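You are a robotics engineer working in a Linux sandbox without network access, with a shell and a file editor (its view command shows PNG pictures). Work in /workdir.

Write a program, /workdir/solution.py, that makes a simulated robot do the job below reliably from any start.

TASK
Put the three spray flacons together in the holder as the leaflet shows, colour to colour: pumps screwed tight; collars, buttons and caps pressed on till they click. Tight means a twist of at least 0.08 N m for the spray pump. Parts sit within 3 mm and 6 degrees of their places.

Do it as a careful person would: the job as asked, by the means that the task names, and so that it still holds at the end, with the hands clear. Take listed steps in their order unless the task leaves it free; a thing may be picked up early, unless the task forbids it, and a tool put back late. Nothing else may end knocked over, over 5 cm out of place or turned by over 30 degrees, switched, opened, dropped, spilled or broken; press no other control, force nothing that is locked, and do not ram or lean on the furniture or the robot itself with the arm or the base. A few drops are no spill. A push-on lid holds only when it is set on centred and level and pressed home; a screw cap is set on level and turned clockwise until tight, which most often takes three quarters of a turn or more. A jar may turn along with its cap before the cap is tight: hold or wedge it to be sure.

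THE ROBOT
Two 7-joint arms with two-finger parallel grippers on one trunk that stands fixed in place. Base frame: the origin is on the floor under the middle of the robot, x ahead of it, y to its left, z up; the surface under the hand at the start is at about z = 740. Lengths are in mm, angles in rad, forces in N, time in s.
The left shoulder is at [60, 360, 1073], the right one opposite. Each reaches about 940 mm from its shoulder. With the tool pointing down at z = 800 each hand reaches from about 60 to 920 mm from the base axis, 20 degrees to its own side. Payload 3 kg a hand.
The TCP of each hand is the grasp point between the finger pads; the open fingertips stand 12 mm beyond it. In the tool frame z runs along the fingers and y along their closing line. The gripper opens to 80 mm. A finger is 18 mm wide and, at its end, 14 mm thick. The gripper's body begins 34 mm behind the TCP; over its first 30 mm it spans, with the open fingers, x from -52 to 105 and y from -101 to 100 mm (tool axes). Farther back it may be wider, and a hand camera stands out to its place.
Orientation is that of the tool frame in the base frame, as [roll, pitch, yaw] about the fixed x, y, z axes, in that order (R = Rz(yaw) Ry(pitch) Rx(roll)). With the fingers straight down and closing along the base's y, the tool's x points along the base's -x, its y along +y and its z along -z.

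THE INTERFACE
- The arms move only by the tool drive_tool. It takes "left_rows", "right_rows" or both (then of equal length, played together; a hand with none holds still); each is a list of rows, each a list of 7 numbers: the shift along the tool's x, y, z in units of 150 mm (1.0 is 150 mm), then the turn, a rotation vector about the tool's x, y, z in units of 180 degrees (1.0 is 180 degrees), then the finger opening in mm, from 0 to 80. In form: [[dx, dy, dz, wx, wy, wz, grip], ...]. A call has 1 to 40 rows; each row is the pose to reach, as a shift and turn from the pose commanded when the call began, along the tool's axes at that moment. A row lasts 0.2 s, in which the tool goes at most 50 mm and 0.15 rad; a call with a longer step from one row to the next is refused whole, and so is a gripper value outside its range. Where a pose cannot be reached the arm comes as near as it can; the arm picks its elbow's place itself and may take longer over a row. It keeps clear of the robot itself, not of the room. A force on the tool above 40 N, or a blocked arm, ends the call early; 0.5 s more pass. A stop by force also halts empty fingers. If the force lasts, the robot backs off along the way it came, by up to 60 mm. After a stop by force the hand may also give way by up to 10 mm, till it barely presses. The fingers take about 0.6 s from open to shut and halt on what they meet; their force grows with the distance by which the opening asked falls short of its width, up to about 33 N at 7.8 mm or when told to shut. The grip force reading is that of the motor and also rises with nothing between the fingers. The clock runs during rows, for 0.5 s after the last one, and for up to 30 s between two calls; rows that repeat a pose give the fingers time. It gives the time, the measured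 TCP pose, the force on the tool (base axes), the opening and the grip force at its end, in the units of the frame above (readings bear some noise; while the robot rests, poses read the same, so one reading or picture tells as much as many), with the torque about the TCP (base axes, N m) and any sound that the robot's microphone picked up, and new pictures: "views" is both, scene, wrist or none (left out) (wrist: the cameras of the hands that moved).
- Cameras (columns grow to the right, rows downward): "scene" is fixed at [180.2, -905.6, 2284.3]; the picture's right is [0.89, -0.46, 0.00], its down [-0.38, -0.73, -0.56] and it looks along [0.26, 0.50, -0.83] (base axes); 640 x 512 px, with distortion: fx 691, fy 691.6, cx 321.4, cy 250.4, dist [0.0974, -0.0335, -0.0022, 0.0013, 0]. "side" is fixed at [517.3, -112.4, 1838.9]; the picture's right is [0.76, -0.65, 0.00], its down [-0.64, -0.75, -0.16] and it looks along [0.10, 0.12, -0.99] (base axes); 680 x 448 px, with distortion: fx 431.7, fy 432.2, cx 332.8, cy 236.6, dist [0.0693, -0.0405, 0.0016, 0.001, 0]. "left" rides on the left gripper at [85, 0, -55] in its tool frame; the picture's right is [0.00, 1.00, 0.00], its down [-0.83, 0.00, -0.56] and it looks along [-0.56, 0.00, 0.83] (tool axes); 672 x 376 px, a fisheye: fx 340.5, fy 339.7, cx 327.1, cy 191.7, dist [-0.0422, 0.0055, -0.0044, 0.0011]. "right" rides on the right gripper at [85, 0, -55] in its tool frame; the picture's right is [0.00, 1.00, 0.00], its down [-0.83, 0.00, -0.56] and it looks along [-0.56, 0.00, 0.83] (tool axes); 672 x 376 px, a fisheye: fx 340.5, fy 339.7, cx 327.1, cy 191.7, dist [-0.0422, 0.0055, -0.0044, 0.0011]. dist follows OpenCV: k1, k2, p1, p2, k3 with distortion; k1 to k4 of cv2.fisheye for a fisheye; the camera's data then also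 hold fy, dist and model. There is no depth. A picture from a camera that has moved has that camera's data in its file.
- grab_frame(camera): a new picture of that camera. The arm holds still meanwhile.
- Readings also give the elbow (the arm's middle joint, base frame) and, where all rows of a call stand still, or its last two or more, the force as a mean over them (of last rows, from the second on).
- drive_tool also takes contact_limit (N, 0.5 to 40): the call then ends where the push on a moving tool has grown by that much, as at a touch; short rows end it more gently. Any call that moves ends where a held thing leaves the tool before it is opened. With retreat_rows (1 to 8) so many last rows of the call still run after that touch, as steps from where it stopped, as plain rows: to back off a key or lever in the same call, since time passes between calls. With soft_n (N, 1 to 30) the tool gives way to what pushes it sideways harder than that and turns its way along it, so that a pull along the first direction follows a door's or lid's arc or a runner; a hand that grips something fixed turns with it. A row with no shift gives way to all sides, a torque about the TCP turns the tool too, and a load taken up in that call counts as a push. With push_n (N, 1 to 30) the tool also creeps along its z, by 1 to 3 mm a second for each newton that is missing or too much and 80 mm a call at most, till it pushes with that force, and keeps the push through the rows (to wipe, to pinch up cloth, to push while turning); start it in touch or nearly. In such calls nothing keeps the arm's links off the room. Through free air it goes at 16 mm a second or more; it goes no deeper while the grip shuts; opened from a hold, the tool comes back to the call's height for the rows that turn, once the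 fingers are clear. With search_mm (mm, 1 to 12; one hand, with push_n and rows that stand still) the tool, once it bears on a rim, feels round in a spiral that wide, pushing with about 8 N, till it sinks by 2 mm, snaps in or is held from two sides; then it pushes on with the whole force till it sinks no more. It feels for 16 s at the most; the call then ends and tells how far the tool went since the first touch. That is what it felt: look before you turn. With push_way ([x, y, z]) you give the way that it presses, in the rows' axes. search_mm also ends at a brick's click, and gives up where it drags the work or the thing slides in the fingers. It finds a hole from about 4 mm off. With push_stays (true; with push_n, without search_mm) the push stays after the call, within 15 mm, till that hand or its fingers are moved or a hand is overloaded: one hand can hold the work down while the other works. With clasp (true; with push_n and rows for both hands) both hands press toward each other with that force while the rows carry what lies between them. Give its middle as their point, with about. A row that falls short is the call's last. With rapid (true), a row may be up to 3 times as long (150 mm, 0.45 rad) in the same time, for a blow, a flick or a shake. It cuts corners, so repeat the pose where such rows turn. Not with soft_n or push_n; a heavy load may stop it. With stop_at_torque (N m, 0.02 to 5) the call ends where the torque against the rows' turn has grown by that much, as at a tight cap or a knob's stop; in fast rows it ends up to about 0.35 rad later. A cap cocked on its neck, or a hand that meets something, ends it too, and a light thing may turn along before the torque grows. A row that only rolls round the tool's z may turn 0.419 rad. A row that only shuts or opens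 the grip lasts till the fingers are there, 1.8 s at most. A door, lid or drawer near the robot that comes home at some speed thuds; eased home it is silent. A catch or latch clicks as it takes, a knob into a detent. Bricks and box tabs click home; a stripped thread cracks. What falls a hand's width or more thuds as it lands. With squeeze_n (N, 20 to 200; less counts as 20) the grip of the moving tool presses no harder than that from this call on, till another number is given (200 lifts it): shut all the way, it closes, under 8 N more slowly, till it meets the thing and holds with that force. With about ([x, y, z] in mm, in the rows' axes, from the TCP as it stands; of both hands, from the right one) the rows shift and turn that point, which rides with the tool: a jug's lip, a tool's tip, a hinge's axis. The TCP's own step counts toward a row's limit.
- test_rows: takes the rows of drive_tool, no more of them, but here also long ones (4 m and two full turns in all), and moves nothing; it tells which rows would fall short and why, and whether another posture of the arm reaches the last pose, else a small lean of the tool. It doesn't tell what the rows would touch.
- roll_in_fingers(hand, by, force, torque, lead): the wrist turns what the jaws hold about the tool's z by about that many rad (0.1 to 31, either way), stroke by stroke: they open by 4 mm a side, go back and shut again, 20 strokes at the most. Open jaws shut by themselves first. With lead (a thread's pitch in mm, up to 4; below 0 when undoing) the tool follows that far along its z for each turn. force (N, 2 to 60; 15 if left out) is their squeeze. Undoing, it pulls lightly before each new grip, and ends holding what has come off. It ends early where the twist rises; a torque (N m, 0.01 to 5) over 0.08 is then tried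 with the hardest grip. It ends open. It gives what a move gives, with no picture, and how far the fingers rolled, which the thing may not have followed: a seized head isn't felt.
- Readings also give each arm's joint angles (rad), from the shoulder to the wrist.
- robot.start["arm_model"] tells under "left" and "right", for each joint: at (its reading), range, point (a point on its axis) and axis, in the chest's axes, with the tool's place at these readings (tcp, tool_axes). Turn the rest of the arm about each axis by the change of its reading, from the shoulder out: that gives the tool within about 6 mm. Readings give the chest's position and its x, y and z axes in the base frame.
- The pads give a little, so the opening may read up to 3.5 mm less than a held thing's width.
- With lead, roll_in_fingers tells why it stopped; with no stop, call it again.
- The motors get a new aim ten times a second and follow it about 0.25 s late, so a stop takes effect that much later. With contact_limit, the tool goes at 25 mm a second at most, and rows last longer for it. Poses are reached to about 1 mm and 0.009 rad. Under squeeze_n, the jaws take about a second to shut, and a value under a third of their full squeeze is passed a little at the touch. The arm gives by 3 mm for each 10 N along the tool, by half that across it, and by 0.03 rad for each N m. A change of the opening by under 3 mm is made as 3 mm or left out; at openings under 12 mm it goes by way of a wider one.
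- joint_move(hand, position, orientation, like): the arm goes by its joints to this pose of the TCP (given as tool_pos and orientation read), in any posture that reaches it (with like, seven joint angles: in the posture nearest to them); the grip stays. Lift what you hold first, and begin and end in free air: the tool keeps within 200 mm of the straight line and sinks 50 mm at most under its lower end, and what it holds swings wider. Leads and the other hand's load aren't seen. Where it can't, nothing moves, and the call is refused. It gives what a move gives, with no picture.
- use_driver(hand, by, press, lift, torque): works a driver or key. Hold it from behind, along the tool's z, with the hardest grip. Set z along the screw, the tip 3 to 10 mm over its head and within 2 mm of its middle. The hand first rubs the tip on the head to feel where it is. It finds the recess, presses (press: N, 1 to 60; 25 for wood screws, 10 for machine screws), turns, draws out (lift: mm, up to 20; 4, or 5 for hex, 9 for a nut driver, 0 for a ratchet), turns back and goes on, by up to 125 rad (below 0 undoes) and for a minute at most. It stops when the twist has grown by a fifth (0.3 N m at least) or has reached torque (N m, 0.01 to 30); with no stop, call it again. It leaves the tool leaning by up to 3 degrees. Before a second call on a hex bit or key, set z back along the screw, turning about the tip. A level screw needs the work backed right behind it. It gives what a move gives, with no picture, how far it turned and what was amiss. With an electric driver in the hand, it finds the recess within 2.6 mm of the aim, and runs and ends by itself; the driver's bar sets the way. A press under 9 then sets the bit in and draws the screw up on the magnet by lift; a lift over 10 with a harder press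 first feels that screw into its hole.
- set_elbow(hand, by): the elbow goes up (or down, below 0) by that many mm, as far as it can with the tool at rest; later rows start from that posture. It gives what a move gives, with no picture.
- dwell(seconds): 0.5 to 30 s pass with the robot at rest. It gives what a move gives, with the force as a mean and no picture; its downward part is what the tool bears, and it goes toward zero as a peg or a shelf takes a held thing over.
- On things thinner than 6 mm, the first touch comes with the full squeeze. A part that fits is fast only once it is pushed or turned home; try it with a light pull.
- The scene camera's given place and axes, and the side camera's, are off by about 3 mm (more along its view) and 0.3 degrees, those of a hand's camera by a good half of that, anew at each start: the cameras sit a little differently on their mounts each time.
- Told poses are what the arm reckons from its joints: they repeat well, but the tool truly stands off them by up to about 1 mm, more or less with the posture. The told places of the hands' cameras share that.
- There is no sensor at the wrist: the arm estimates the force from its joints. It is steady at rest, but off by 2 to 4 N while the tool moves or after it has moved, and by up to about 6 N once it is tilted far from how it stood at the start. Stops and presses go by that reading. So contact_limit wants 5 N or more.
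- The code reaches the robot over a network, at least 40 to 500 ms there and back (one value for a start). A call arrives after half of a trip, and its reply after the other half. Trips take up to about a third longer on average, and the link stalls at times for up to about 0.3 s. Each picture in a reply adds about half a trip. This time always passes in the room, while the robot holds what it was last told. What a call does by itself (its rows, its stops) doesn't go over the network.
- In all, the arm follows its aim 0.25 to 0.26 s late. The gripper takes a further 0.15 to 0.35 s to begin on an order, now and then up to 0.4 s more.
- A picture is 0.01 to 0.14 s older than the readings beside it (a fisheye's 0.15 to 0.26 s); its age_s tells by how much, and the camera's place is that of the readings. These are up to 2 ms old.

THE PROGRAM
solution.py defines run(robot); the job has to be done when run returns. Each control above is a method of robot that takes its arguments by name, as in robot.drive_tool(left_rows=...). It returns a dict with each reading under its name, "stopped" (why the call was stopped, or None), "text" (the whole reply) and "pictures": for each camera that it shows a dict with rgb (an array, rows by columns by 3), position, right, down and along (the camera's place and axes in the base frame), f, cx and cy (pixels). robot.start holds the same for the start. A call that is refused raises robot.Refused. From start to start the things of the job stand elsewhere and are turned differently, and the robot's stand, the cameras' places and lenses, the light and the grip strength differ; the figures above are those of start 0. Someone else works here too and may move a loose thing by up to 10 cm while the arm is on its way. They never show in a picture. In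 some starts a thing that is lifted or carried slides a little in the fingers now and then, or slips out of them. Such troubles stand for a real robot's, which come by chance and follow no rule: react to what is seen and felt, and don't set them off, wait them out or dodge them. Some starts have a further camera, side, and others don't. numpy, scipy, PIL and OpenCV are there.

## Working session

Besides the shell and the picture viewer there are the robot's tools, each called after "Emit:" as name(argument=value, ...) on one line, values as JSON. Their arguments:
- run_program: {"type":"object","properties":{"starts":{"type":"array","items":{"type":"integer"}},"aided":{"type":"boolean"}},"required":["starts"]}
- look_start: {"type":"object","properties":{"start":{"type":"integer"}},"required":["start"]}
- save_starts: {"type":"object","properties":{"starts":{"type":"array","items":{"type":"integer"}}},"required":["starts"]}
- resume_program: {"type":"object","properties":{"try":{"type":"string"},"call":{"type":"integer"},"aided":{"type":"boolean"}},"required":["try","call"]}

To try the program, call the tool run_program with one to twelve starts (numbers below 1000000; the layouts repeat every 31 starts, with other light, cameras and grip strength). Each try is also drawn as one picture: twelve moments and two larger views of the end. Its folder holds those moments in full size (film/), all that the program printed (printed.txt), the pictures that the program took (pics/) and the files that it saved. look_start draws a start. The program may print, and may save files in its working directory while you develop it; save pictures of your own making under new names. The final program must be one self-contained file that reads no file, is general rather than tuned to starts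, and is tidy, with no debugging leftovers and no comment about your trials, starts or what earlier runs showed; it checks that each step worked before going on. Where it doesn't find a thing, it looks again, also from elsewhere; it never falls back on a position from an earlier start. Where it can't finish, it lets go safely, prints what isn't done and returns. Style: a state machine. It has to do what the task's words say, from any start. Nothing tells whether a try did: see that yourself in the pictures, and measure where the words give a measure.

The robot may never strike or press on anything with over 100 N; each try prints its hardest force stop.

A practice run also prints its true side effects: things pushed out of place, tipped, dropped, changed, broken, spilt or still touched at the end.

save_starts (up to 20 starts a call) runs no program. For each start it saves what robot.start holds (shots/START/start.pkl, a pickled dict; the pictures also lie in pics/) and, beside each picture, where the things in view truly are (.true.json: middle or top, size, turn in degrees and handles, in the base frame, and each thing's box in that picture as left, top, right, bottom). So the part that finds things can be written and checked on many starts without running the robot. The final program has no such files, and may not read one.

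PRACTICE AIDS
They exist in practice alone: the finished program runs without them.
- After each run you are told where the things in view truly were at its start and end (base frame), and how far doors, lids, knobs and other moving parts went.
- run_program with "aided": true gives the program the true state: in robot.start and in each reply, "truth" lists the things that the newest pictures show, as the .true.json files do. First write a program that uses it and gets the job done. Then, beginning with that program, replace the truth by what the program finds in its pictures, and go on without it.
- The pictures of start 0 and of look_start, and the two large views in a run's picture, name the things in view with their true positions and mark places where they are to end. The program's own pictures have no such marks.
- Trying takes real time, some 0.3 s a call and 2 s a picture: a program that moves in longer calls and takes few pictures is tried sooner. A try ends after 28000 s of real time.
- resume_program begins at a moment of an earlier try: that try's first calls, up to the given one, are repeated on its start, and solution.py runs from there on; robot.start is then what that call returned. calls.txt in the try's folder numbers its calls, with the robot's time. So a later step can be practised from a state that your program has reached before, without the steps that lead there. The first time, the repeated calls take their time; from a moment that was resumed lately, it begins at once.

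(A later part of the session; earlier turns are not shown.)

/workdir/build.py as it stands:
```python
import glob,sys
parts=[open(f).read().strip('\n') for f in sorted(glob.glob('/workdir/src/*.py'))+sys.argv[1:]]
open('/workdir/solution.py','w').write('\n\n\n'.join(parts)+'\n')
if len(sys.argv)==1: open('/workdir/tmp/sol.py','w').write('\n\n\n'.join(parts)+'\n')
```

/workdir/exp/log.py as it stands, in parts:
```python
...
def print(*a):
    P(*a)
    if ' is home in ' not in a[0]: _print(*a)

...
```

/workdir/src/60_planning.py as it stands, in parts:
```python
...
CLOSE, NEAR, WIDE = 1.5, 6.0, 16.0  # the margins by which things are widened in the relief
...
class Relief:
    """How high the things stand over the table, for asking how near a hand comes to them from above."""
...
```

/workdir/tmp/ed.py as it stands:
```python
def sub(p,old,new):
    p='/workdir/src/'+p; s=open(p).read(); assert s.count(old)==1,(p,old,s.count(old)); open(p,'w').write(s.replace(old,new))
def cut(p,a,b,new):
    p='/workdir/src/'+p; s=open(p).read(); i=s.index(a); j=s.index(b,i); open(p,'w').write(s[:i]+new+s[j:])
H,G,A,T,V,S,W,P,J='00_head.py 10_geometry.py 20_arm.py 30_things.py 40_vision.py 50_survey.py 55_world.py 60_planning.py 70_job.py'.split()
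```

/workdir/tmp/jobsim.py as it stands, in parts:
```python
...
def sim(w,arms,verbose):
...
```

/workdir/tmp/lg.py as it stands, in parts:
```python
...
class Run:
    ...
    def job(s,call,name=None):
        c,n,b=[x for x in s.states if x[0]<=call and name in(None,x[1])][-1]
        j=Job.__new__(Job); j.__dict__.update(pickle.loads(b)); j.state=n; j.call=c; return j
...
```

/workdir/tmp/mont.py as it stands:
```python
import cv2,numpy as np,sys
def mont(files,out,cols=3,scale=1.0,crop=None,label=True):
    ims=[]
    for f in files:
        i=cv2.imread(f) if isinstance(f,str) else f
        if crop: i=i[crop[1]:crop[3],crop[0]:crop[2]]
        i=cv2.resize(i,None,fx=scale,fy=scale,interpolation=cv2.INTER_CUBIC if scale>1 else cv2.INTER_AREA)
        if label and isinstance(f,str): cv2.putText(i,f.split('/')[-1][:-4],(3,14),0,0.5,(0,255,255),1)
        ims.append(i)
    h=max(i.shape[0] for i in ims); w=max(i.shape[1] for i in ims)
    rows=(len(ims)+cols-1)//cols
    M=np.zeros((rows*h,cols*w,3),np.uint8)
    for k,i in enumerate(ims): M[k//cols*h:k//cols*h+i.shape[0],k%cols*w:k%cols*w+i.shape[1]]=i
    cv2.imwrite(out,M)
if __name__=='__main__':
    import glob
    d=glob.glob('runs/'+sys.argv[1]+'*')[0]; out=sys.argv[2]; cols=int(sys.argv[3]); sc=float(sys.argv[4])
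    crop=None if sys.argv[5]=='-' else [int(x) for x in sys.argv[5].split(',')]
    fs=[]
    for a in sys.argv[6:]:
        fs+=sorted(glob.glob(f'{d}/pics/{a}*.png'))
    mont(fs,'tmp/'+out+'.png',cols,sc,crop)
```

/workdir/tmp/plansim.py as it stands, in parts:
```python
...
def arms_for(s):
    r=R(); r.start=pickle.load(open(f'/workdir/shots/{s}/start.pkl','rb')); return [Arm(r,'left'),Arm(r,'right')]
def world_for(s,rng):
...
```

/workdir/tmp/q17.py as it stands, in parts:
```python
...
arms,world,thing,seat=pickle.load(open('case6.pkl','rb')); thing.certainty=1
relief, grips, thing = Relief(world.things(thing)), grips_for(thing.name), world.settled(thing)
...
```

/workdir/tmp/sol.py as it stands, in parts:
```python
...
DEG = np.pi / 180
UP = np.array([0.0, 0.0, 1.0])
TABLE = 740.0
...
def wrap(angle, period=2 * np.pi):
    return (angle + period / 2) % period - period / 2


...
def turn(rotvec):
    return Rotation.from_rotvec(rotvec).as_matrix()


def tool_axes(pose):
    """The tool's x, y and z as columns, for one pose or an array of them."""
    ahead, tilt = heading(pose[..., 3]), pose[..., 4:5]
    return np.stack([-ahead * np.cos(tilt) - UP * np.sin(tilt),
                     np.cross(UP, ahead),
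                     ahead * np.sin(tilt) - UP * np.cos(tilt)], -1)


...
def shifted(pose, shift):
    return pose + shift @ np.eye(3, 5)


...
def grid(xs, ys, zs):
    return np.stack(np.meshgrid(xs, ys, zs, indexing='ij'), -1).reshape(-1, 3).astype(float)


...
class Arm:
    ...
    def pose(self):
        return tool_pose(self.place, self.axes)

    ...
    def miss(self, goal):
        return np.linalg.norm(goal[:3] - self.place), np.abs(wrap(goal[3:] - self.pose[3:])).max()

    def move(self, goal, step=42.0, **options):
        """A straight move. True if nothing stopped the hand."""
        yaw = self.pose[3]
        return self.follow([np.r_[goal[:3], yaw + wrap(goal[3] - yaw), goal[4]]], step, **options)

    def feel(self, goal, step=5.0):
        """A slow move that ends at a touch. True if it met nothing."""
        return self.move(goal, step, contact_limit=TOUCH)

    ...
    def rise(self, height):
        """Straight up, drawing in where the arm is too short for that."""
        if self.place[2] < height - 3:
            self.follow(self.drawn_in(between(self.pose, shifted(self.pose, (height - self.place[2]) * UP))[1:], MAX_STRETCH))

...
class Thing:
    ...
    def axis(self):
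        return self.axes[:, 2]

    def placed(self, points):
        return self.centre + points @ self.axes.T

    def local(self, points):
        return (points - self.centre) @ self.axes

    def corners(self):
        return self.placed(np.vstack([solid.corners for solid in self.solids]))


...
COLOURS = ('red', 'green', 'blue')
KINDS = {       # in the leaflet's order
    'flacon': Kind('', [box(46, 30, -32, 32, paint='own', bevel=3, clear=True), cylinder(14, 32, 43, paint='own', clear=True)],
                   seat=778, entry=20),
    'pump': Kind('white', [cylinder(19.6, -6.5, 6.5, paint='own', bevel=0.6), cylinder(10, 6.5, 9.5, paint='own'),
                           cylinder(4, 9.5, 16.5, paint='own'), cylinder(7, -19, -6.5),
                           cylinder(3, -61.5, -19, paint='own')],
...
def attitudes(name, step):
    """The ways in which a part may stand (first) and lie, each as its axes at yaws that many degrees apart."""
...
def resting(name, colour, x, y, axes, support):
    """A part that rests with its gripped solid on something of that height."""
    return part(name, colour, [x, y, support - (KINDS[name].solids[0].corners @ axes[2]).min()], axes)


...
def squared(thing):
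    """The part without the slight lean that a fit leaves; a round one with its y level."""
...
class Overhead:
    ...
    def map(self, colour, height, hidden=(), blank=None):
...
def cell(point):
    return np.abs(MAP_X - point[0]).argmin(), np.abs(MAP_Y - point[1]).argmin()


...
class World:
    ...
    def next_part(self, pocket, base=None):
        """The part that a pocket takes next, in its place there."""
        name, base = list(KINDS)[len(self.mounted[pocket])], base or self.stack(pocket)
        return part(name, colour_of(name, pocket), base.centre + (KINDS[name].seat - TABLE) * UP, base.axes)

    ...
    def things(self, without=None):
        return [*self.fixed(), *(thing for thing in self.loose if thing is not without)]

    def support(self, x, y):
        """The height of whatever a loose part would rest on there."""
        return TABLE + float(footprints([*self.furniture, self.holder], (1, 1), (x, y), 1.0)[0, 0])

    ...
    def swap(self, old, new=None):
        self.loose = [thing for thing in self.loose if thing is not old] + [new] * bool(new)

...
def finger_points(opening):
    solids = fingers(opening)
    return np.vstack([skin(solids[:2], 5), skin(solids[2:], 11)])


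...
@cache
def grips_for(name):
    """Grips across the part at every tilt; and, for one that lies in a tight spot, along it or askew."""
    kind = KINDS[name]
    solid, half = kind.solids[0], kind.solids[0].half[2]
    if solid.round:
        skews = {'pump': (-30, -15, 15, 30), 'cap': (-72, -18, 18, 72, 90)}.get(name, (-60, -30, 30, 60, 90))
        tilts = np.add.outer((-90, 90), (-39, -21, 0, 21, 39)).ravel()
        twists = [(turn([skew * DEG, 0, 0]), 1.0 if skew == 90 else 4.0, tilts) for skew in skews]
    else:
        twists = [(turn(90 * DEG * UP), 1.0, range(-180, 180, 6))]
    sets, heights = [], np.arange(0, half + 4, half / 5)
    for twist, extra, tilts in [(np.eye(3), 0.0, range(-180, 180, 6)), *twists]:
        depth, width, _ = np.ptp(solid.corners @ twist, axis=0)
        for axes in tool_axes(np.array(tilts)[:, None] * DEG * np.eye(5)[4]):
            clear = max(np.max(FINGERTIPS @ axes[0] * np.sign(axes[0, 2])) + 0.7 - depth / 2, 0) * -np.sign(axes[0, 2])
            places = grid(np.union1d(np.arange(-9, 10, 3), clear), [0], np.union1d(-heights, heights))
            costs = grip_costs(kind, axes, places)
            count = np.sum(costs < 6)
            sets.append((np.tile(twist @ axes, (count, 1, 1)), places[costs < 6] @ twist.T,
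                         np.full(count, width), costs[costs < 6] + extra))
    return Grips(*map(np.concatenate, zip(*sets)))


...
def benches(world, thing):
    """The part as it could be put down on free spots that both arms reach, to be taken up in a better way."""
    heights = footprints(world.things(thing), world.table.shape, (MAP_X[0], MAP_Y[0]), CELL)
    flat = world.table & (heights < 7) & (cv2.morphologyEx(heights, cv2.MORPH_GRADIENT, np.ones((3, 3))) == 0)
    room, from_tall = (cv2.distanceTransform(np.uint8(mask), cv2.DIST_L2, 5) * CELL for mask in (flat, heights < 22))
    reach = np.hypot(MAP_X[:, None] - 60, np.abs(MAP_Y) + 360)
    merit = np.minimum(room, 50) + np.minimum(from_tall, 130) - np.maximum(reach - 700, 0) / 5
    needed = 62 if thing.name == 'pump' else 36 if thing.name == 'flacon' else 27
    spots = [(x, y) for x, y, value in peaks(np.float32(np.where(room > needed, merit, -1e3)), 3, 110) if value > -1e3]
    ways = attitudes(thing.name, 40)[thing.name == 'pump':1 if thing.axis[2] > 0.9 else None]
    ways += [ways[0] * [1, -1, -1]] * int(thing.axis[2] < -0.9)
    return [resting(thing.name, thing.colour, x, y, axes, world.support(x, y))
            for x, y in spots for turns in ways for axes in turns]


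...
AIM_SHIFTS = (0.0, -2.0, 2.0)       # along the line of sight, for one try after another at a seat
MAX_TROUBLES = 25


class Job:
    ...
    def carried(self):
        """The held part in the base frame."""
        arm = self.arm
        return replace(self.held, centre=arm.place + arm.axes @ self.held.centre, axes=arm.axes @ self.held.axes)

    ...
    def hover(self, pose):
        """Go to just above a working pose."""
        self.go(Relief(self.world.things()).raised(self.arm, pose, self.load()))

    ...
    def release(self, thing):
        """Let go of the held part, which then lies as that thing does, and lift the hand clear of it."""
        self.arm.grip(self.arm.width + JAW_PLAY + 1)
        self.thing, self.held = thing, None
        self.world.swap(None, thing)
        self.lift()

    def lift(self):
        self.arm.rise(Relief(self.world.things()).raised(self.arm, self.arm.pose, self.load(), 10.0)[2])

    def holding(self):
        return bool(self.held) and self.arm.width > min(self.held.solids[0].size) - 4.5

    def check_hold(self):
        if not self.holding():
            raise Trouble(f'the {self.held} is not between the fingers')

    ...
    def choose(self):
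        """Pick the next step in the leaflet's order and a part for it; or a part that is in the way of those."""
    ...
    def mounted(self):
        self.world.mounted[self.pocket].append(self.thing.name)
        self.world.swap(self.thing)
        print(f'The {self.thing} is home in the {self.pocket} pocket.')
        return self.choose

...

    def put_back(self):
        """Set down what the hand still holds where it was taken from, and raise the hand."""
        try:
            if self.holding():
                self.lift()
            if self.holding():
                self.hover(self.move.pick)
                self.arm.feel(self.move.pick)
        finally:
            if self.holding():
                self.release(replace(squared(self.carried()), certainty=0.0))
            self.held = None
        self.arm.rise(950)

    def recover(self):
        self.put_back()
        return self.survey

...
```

```bash
cd /workdir/tmp && cat > e1.py <<'EOF'
from ed import *
cut(J,"    def holding(self):","    def check_hold(self):",'''    def gripping(self):
        """Whether the fingers are shut on anything."""
        return bool(self.held) and self.arm.width > 1.0

    def holding(self):
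        """Whether they hold the part where they took it."""
        return self.gripping() and self.arm.width > min(self.move.width, *self.held.solids[0].size) - 4.5

''')
cut(J,"    def put_back(self):","    def recover(self):",'''    def lower(self, pose):
        """Take what is in the fingers down to a pose until it touches. True if it got about that far."""
        try:
            if np.linalg.norm(pose[:2] - self.arm.place[:2]) > 10:
                self.lift()
                self.hover(pose)
        except Trouble as trouble:
            print(f'Trouble: {trouble}.')
            return False
        self.arm.feel(pose)
        return self.arm.miss(pose)[0] < SLIDE

    def put_back(self):
        """Set down what is still in the fingers, where it was taken from or else on a free spot, and raise the hand."""
        arm = self.arm
        if self.gripping():
            if not self.holding():
                self.held = replace(self.held, centre=self.held.centre - SLIDE * UP @ arm.axes)
            pick, taken = self.move.pick, self.move.thing
            spares = [shifted(pick, np.r_[spot.centre[:2] - taken.centre[:2], -12]) for spot in benches(self.world, taken)[:1]]
            if not any(self.lower(pose) or not self.gripping() for pose in (pick, *spares)):
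                arm.feel(np.r_[arm.place[:2], TABLE, arm.pose[3:]])
        if self.gripping():
            self.release(replace(squared(self.carried()), certainty=0.0))
        self.held = None
        arm.rise(950)

''')
sub(J,"MAX_TROUBLES = 25\n","SLIDE = 40.0                        # how far a part may sink between the fingers and still hang in them\nMAX_TROUBLES = 25\n")
sub(P,'''@cache
def grips_for(name):''','''def neck_grips():
    """The last resort for a flacon in a tight spot: from all round on its neck, with the fingers just clear of its shoulder."""
    body, neck = KINDS['flacon'].solids
    axes = tool_axes(grid([0], range(0, 180, 30), range(-96, 97, 12)) @ np.eye(5)[2:] * DEG)
    heights = body.half[2] + 0.7 - (axes[:, 2] @ finger_points(0).T).min(1)
    return axes, heights[:, None] * UP, np.full(len(axes), neck.size[0]), np.full(len(axes), 7.0)


@cache
def grips_for(name):''')
sub(P,"    sets, heights = [], np.arange(0, half + 4, half / 5)","    sets, heights = [neck_grips()] * (name == 'flacon'), np.arange(0, half + 4, half / 5)")
EOF
python e1.py && cd .. && python build.py && cd tmp && cat > q24.py <<'EOF'
from lg import *
f=lambda p:'%s %4d %3d'%(p[:3],np.degrees(wrap(p[3])),np.degrees(p[4]))
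r=Run('023_start18'); j=r.job(104,'choose'); 
print(j.choose().__name__); m=j.move; print(m.arm.name,f(m.pick),f(m.place),m.width,m.cost,m.goal is m.seat)
g=neck_grips(); print(np.c_[g[1][:17,2],np.arange(-96,97,12)].T)
EOF
python q24.py; cat plansim.py
```

```text
approach
left [761.12 240.33 822.29]  -60   0 [620.2  -35.38 823.2 ] -140   0 14.0 7.0 True
[[ 47.19  42.91  44.97  46.49  47.42  47.7   47.32  46.31  44.7   46.31  47.32  47.7   47.42  46.49  44.97  42.91  47.19]
 [-96.   -84.   -72.   -60.   -48.   -36.   -24.   -12.     0.    12.    24.    36.    48.    60.    72.    84.    96.  ]]
import sys,pickle,json,glob,time
sys.path.insert(0,'/workdir/tmp')
from sol import *
np.set_printoptions(precision=0,suppress=True,linewidth=200)
class R: pass
def arms_for(s):
    r=R(); r.start=pickle.load(open(f'/workdir/shots/{s}/start.pkl','rb')); return [Arm(r,'left'),Arm(r,'right')]
def world_for(s,rng):
    th={}
    for f in glob.glob(f'/workdir/shots/{s}/pics/*.true.json'):
        for t in json.load(open(f))['things']: th[(t['name'],tuple(t['centre']))]=t
    w=World(); T=list(th.values()); P=np.array([t['centre'] for t in T if 'pump' in t['name']]); yaw=[t['yaw'] for t in T if 'pump' in t['name']][0]*DEG
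    c=P.mean(0); a=wrap(yaw+np.pi/2,np.pi); tc=c-75*heading(a)
    on=np.array([t['centre'] for t in T if t['name'].split()[-1] in('cap','collar','button') and t['foot_top_z'][0]>744]); off=np.array([t['centre'] for t in T if t['name'].split()[-1] in('cap','collar','button') and t['foot_top_z'][0]<744]).reshape(-1,3)
    G=grid(np.arange(660,800,3),np.arange(-420,-120,3),[0]); dd=lambda X:(np.abs(X[None,:,:2]-G[:,None,:2])-[140,130]).max(-1)
    m=np.minimum((-dd(on)).min(1,initial=99),dd(off).min(1,initial=99)); g=G[(np.minimum(m,16)-np.hypot(G[:,0]-tc[0]+20,G[:,1]-tc[1]+600)/100).argmax()]
    w.furniture=[standing('leaflet','',LEAFLET,tc[0]+210,tc[1]-330,0.1),standing('tray','',TRAY,*tc[:2],a),standing('tray','',TRAY,*g[:2],0.),standing('rack','',RACK,*c[:2],yaw)]
    w.table=(MAP_X[:,None]>tc[0]-215)&(np.abs(MAP_Y-tc[1]+300)<630)&~covered(w.furniture[:1])
    for t in T:
        n=t['name'].split()[-1]; c=np.array(t['centre'],float); ax=turn(t['yaw']*DEG*UP)
        if n=='holder': w.holder=standing('holder','',HOLDER,*c[:2],t['yaw']*DEG); continue
        if t['tilt']: ax=turn(rng.uniform(0,7)*UP)@turn([0,np.pi/2,0])
        w.loose.append(resting(n,t['name'].split()[0] if n!='pump' else 'white',c[0],c[1],ax,806 if n=='pump' else w.support(*c[:2]) if w.holder else 746 if t['foot_top_z'][0]>744 else 740))
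    return w
def at(arm,p):
    arm.place,arm.axes=p[:3].copy(),tool_axes(p); arm.joints=np.zeros(7); arm.joints[6]=arm.side*arm.posture(p)[3]
def sim(w,arms,verbose=True):
    out=[]
    for name in KINDS:
        for pocket in sorted(COLOURS,key=lambda p:-w.pocket(p)[0]):
            seat=w.next_part(pocket); parts=sorted([t for t in w.loose if (t.name,t.colour)==(seat.name,seat.colour)],key=lambda t:(t.axis[2]<.9,t.centre[0])); thing=parts[0]
            if abs(thing.axis[2])<.7: plan_inspection(arms,w,thing,-1)
            for k in range(5):
                t0=time.time(); m=plan_move(arms,w,thing,seat)
                if not m: out.append(f'!!{name}'); print('FAIL',name,pocket,thing.centre,thing.axis*10); w.swap(thing); break
                f=lambda p:'%s %4d %3d'%(p[:3],np.degrees(wrap(p[3])),np.degrees(p[4]))
                if verbose: print('%-13s %-5s %s -> %s w%.0f cost %.1f %s %.1fs'%(thing,m.arm.name,f(m.pick),f(m.place),m.width,m.cost,'' if m.goal is m.seat else 'BENCH' if m.seat else 'ASIDE',time.time()-t0))
                w.swap(thing); rel=Relief(w.things()); ax=tool_axes(m.pick); load=((thing.corners()-m.pick[:3])@ax)[::4]; m.arm.width=m.width
                at(m.arm,rel.raised(m.arm,m.pick,load,10))
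                try: rel.route(m.arm,rel.raised(m.arm,m.place,load),load)
                except Trouble as e: print('ROUTE',name,e)
                out.append('%s%s%.0f'%(name[:2] if k==0 else '>',m.arm.name[0].upper(),m.cost))
                if m.goal is m.seat: break
                thing=m.goal; w.swap(None,thing)
            if name=='pump':
                a,st,ang=plan_stroke(arms,Relief(w.things()),seat); out.append('(%s%d,%d)'%(a.name[0],np.degrees(ang),np.degrees(st[4])))
            w.mounted[pocket].append(name)
    return out
if __name__=='__main__':
    if sys.argv[1]=='w':
        for k in sys.argv[2:]: sim(pickle.load(open(f'/workdir/tmp/w{k}.pkl','rb')),arms_for([6,9,25,3][int(k)]))
    else:
        for s in map(int,sys.argv[1:]):
            t=time.time(); print(s,*sim(world_for(s,np.random.default_rng(s)),arms_for(s),len(sys.argv)==2),'%.0fs'%(time.time()-t),flush=True)
```

```bash
cd /workdir/tmp && sed -i 's/range(-96, 97, 12)/range(-90, 91, 10)/' ../src/60_planning.py && (cd .. && python build.py) && cat > dropsim.py <<'EOF'
# planning only: one part lies at random near its start or on its way; python dropsim.py name S...
from jobsim import *
def drop(w,rng,name):
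    for n in KINDS:
        if n==name: break
        for p in COLOURS: w.mounted[p].append(n)
        w.loose=[t for t in w.loose if t.name!=n]
    t=[t for t in w.loose if t.name==name][rng.integers(3)]
    for _ in range(3000):
        x,y=t.centre[:2]+rng.uniform(-70,70,2)+(rng.random()<.4)*rng.random()*(w.holder.centre-t.centre)[:2]
        ways=attitudes(t.name,40); k=rng.integers(len(ways)) if t.name!='pump' else 1
        ax=turn(rng.uniform(0,7)*UP)@ways[k][0]
        if k==0 and KINDS[t.name].mouth and rng.random()<.3: ax=ax*[1,-1,-1]
        n=resting(t.name,t.colour,x,y,ax,w.support(x,y)); r=Relief(w.things(t)); c=n.corners()
        pts=np.vstack([c,n.placed(np.linspace(-1,1,9)[:,None]*UP*n.solids[0].half[2]),(c+n.centre)/2])
        h=r.heights(CLOSE,pts[:,0],pts[:,1]); tight=r.heights(WIDE,pts[:,0],pts[:,1]).max()>h.max()
        if np.ptp(h)<.1 and h.max()<750 and w.table[cell(n.centre)] and tight and min(np.linalg.norm(n.centre-[60,s*360,1073]) for s in(1,-1))<915: break
    w.swap(t,n); return n
name=sys.argv[1]
for s in map(int,sys.argv[2:]):
    t=time.time(); rng=np.random.default_rng(s); w=world_for(s%31,rng); n=drop(w,rng,name)
    due=w.due; w.due=lambda a:[p for p in due(a) if w.next_part(p).name==name]
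    rack=w.furniture[-1]
    print(s,n.centre,n.axes[2]*10,'rack',rack.local(n.centre)[:2],*sim(w,arms_for(s%31),len(sys.argv)==3),'%.0fs'%(time.time()-t),flush=True)
EOF
(timeout 550 python dropsim.py flacon $(seq 100 129) > d1.txt 2>&1 &) ; timeout 550 python dropsim.py flacon $(seq 130 159) > d2.txt 2>&1; sleep 20; cat d1.txt d2.txt | cut -c1-220
```

```text
100 [614. 262. 761.] [-0. 10.  0.] rack [ -27. -164.] flL3 flL13> flR7> flR0 flL4 8s
101 [708. 256. 763.] [-10.   0.   0.] rack [176. -81.] flL0 flL9> flR4 flL0 5s
102 [735. 504. 778.] [ 0.  0. 10.] rack [-41. -48.] flL0 flL0 flL0 2s
103 [668. 418. 761.] [-0. 10.  0.] rack [ -28. -147.] flL1 flL14> flL8> flL0 flL0 7s
104 [640. 402. 761.] [-0. 10.  0.] rack [  47. -168.] flL0 flL0 flL13> flL8> flL0 8s
105 [783. 283. 769.] [-10.   0.   0.] rack [ 44. -79.] flL1 flL7> flR0 flL2 5s
106 [766. 101. 755.] [-0. 10.  0.] rack [202. -86.] flL12> flR7 flL0 flL0 7s
107 [671.  28. 772.] [ 0.  0. 10.] rack [ 283. -160.] flR2 flL0 flL2 2s
108 [685. 367. 778.] [ 0.  0. 10.] rack [ -38. -128.] flL4 flL0 flL0 2s
130 [645. 221. 769.] [-10.   0.   0.] rack [  35. -158.] flL1 flL0 flR4 2s
131 [661. 190. 778.] [ 0.  0. 10.] rack [  45. -117.] flL4 flL0 flL4 2s
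132 [639. 341. 778.] [ 0.  0. 10.] rack [  93. -152.] flL0 flL0 flL0 2s
133 [650. 371. 769.] [-10.   0.   0.] rack [  65. -165.] flL0 flL1 flL7> flL0 4s
134 [678. 465. 761.] [-0. 10.  0.] rack [ -74. -136.] flL1 flL8 flL0 4s
135 [647. 414. 761.] [-0. 10.  0.] rack [  35. -162.] flL0 flL0 flL8> flL0 6s
136 [775. 256. 769.] [-10.   0.   0.] rack [ 68. -94.] flL8> flL4 flL2 flL2 6s
137 [611. 178. 772.] [ 0.  0. 10.] rack [ 135. -245.] flL1 flL0 flR0 2s
138 [693. 218. 769.] [-10.   0.   0.] rack [  95. -122.] flR1 flL9> flL4 flL2 5s
Traceback (most recent call last):
  File "/workdir/tmp/dropsim.py", line 24, in <module>
    print(s,n.centre,n.axes[2]*10,'rack',rack.local(n.centre)[:2],*sim(w,arms_for(s%31),len(sys.argv)==3),'%.0fs'%(time.time()-t),flush=True)
                                                                   ~~~^^^^^^^^^^^^^^^^^^^^^^^^^^^^^^^^^^^
  File "/workdir/tmp/jobsim.py", line 23, in sim
    try: st=j.choose().__name__
            ~~~~~~~~^^
  File "/workdir/tmp/sol.py", line 1475, in choose
    state = self.make_room(pairs, seats)
  File "/workdir/tmp/sol.py", line 1493, in make_room
    self.move = plan_move(self.arms, self.world, self.thing, None)
                ~~~~~~~~~^^^^^^^^^^^^^^^^^^^^^^^^^^^^^^^^^^^^^^^^^
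  File "/workdir/tmp/sol.py", line 1184, in plan_move
    spots = [spot for spot in benches(world, thing) if seat or np.linalg.norm(spot.centre - thing.centre) > 100]
                              ~~~~~~~^^^^^^^^^^^^^^
  File "/workdir/tmp/sol.py", line 1137, in benches
    ways += [ways[0] * [1, -1, -1]] * int(thing.axis[2] < -0.9)
             ~~~~^^^
IndexError: list index out of range
```

```bash
cd /workdir/tmp && cat > e1.py <<'EOF'
from ed import *
sub(P,'''    ways = attitudes(thing.name, 40)[thing.name == 'pump':1 if thing.axis[2] > 0.9 else None]
    ways += [ways[0] * [1, -1, -1]] * int(thing.axis[2] < -0.9)
''','''    upright, *lying = attitudes(thing.name, 40)
    ways = lying if thing.name == 'pump' else [upright] if thing.axis[2] > 0.9 else [upright, *lying]
    ways += [upright * [1, -1, -1]] * int(thing.axis[2] < -0.9)
''')
EOF
python e1.py && (cd .. && python build.py); sed -i 's/rng.uniform(-70,70,2)+/rng.uniform(-70,70,2)+(rng.random()<.5)*30*np.array([1,0])+/' dropsim.py
(timeout 550 python dropsim.py flacon $(seq 109 129) $(seq 160 189) > d1.txt 2>&1 &) ; timeout 550 python dropsim.py flacon $(seq 139 159) $(seq 190 219) > d2.txt 2>&1; sleep 20; cat d1.txt d2.txt | wc -l; cat d1.txt d2.txt | grep '!\|NUDGE\|~\|Error' | cut -c1-220
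```

```text
101
117 [716. 365. 761.] [-0. 10.  0.] rack [ 39. -59.] flL0 flL0 flNUDGE66 flL16> flL8> flL0 39s
119 [687. 212. 761.] [-0. 10.  0.] rack [  33. -109.] flL1 flL0 flNUDGE36 flL8> flR0 16s
176 [771. 404. 761.] [-0. 10.  0.] rack [  4. -65.] flL1 flL0 !!![('blue flacon', array([771., 404., 761.]), array([-0., 10.,  0.]))] 8s
185 [722. 397. 761.] [-0. 10.  0.] rack [-68. -93.] flL1 flL0 flNUDGE66 flL8> flR0 23s
155 [751. 106. 763.] [-10.   0.   0.] rack [191. -83.] flL2 flL0 !!![('red flacon', array([751., 106., 763.]), array([10.,  0.,  0.]))] 5s
200 [640. 369. 761.] [-0. 10.  0.] rack [ -59. -161.] flR1 flL12> !!route2 the green flacon cannot be put in place as it is held flR7 flL2 7s
203 [704. 190. 761.] [-0. 10.  0.] rack [ 45. -74.] flL2 flL2 flNUDGE66 flL10> flL0 15s
206 [757. 165. 763.] [-10.   0.   0.] rack [234. -33.] flL1 flL0 flNUDGE66 flL13> flL7> flL0 15s
219 [716. 354. 769.] [-10.   0.   0.] rack [ -1. -94.] flL2 flL0 flNUDGE66 flL11> flR6> flL0 27s
```

```bash
cd /workdir && python build.py && python build.py exp/log.py && cd tmp && (nohup python jobsim.py $(seq 0 30) > js.txt 2>&1 &)
```

```text
(no output)
```

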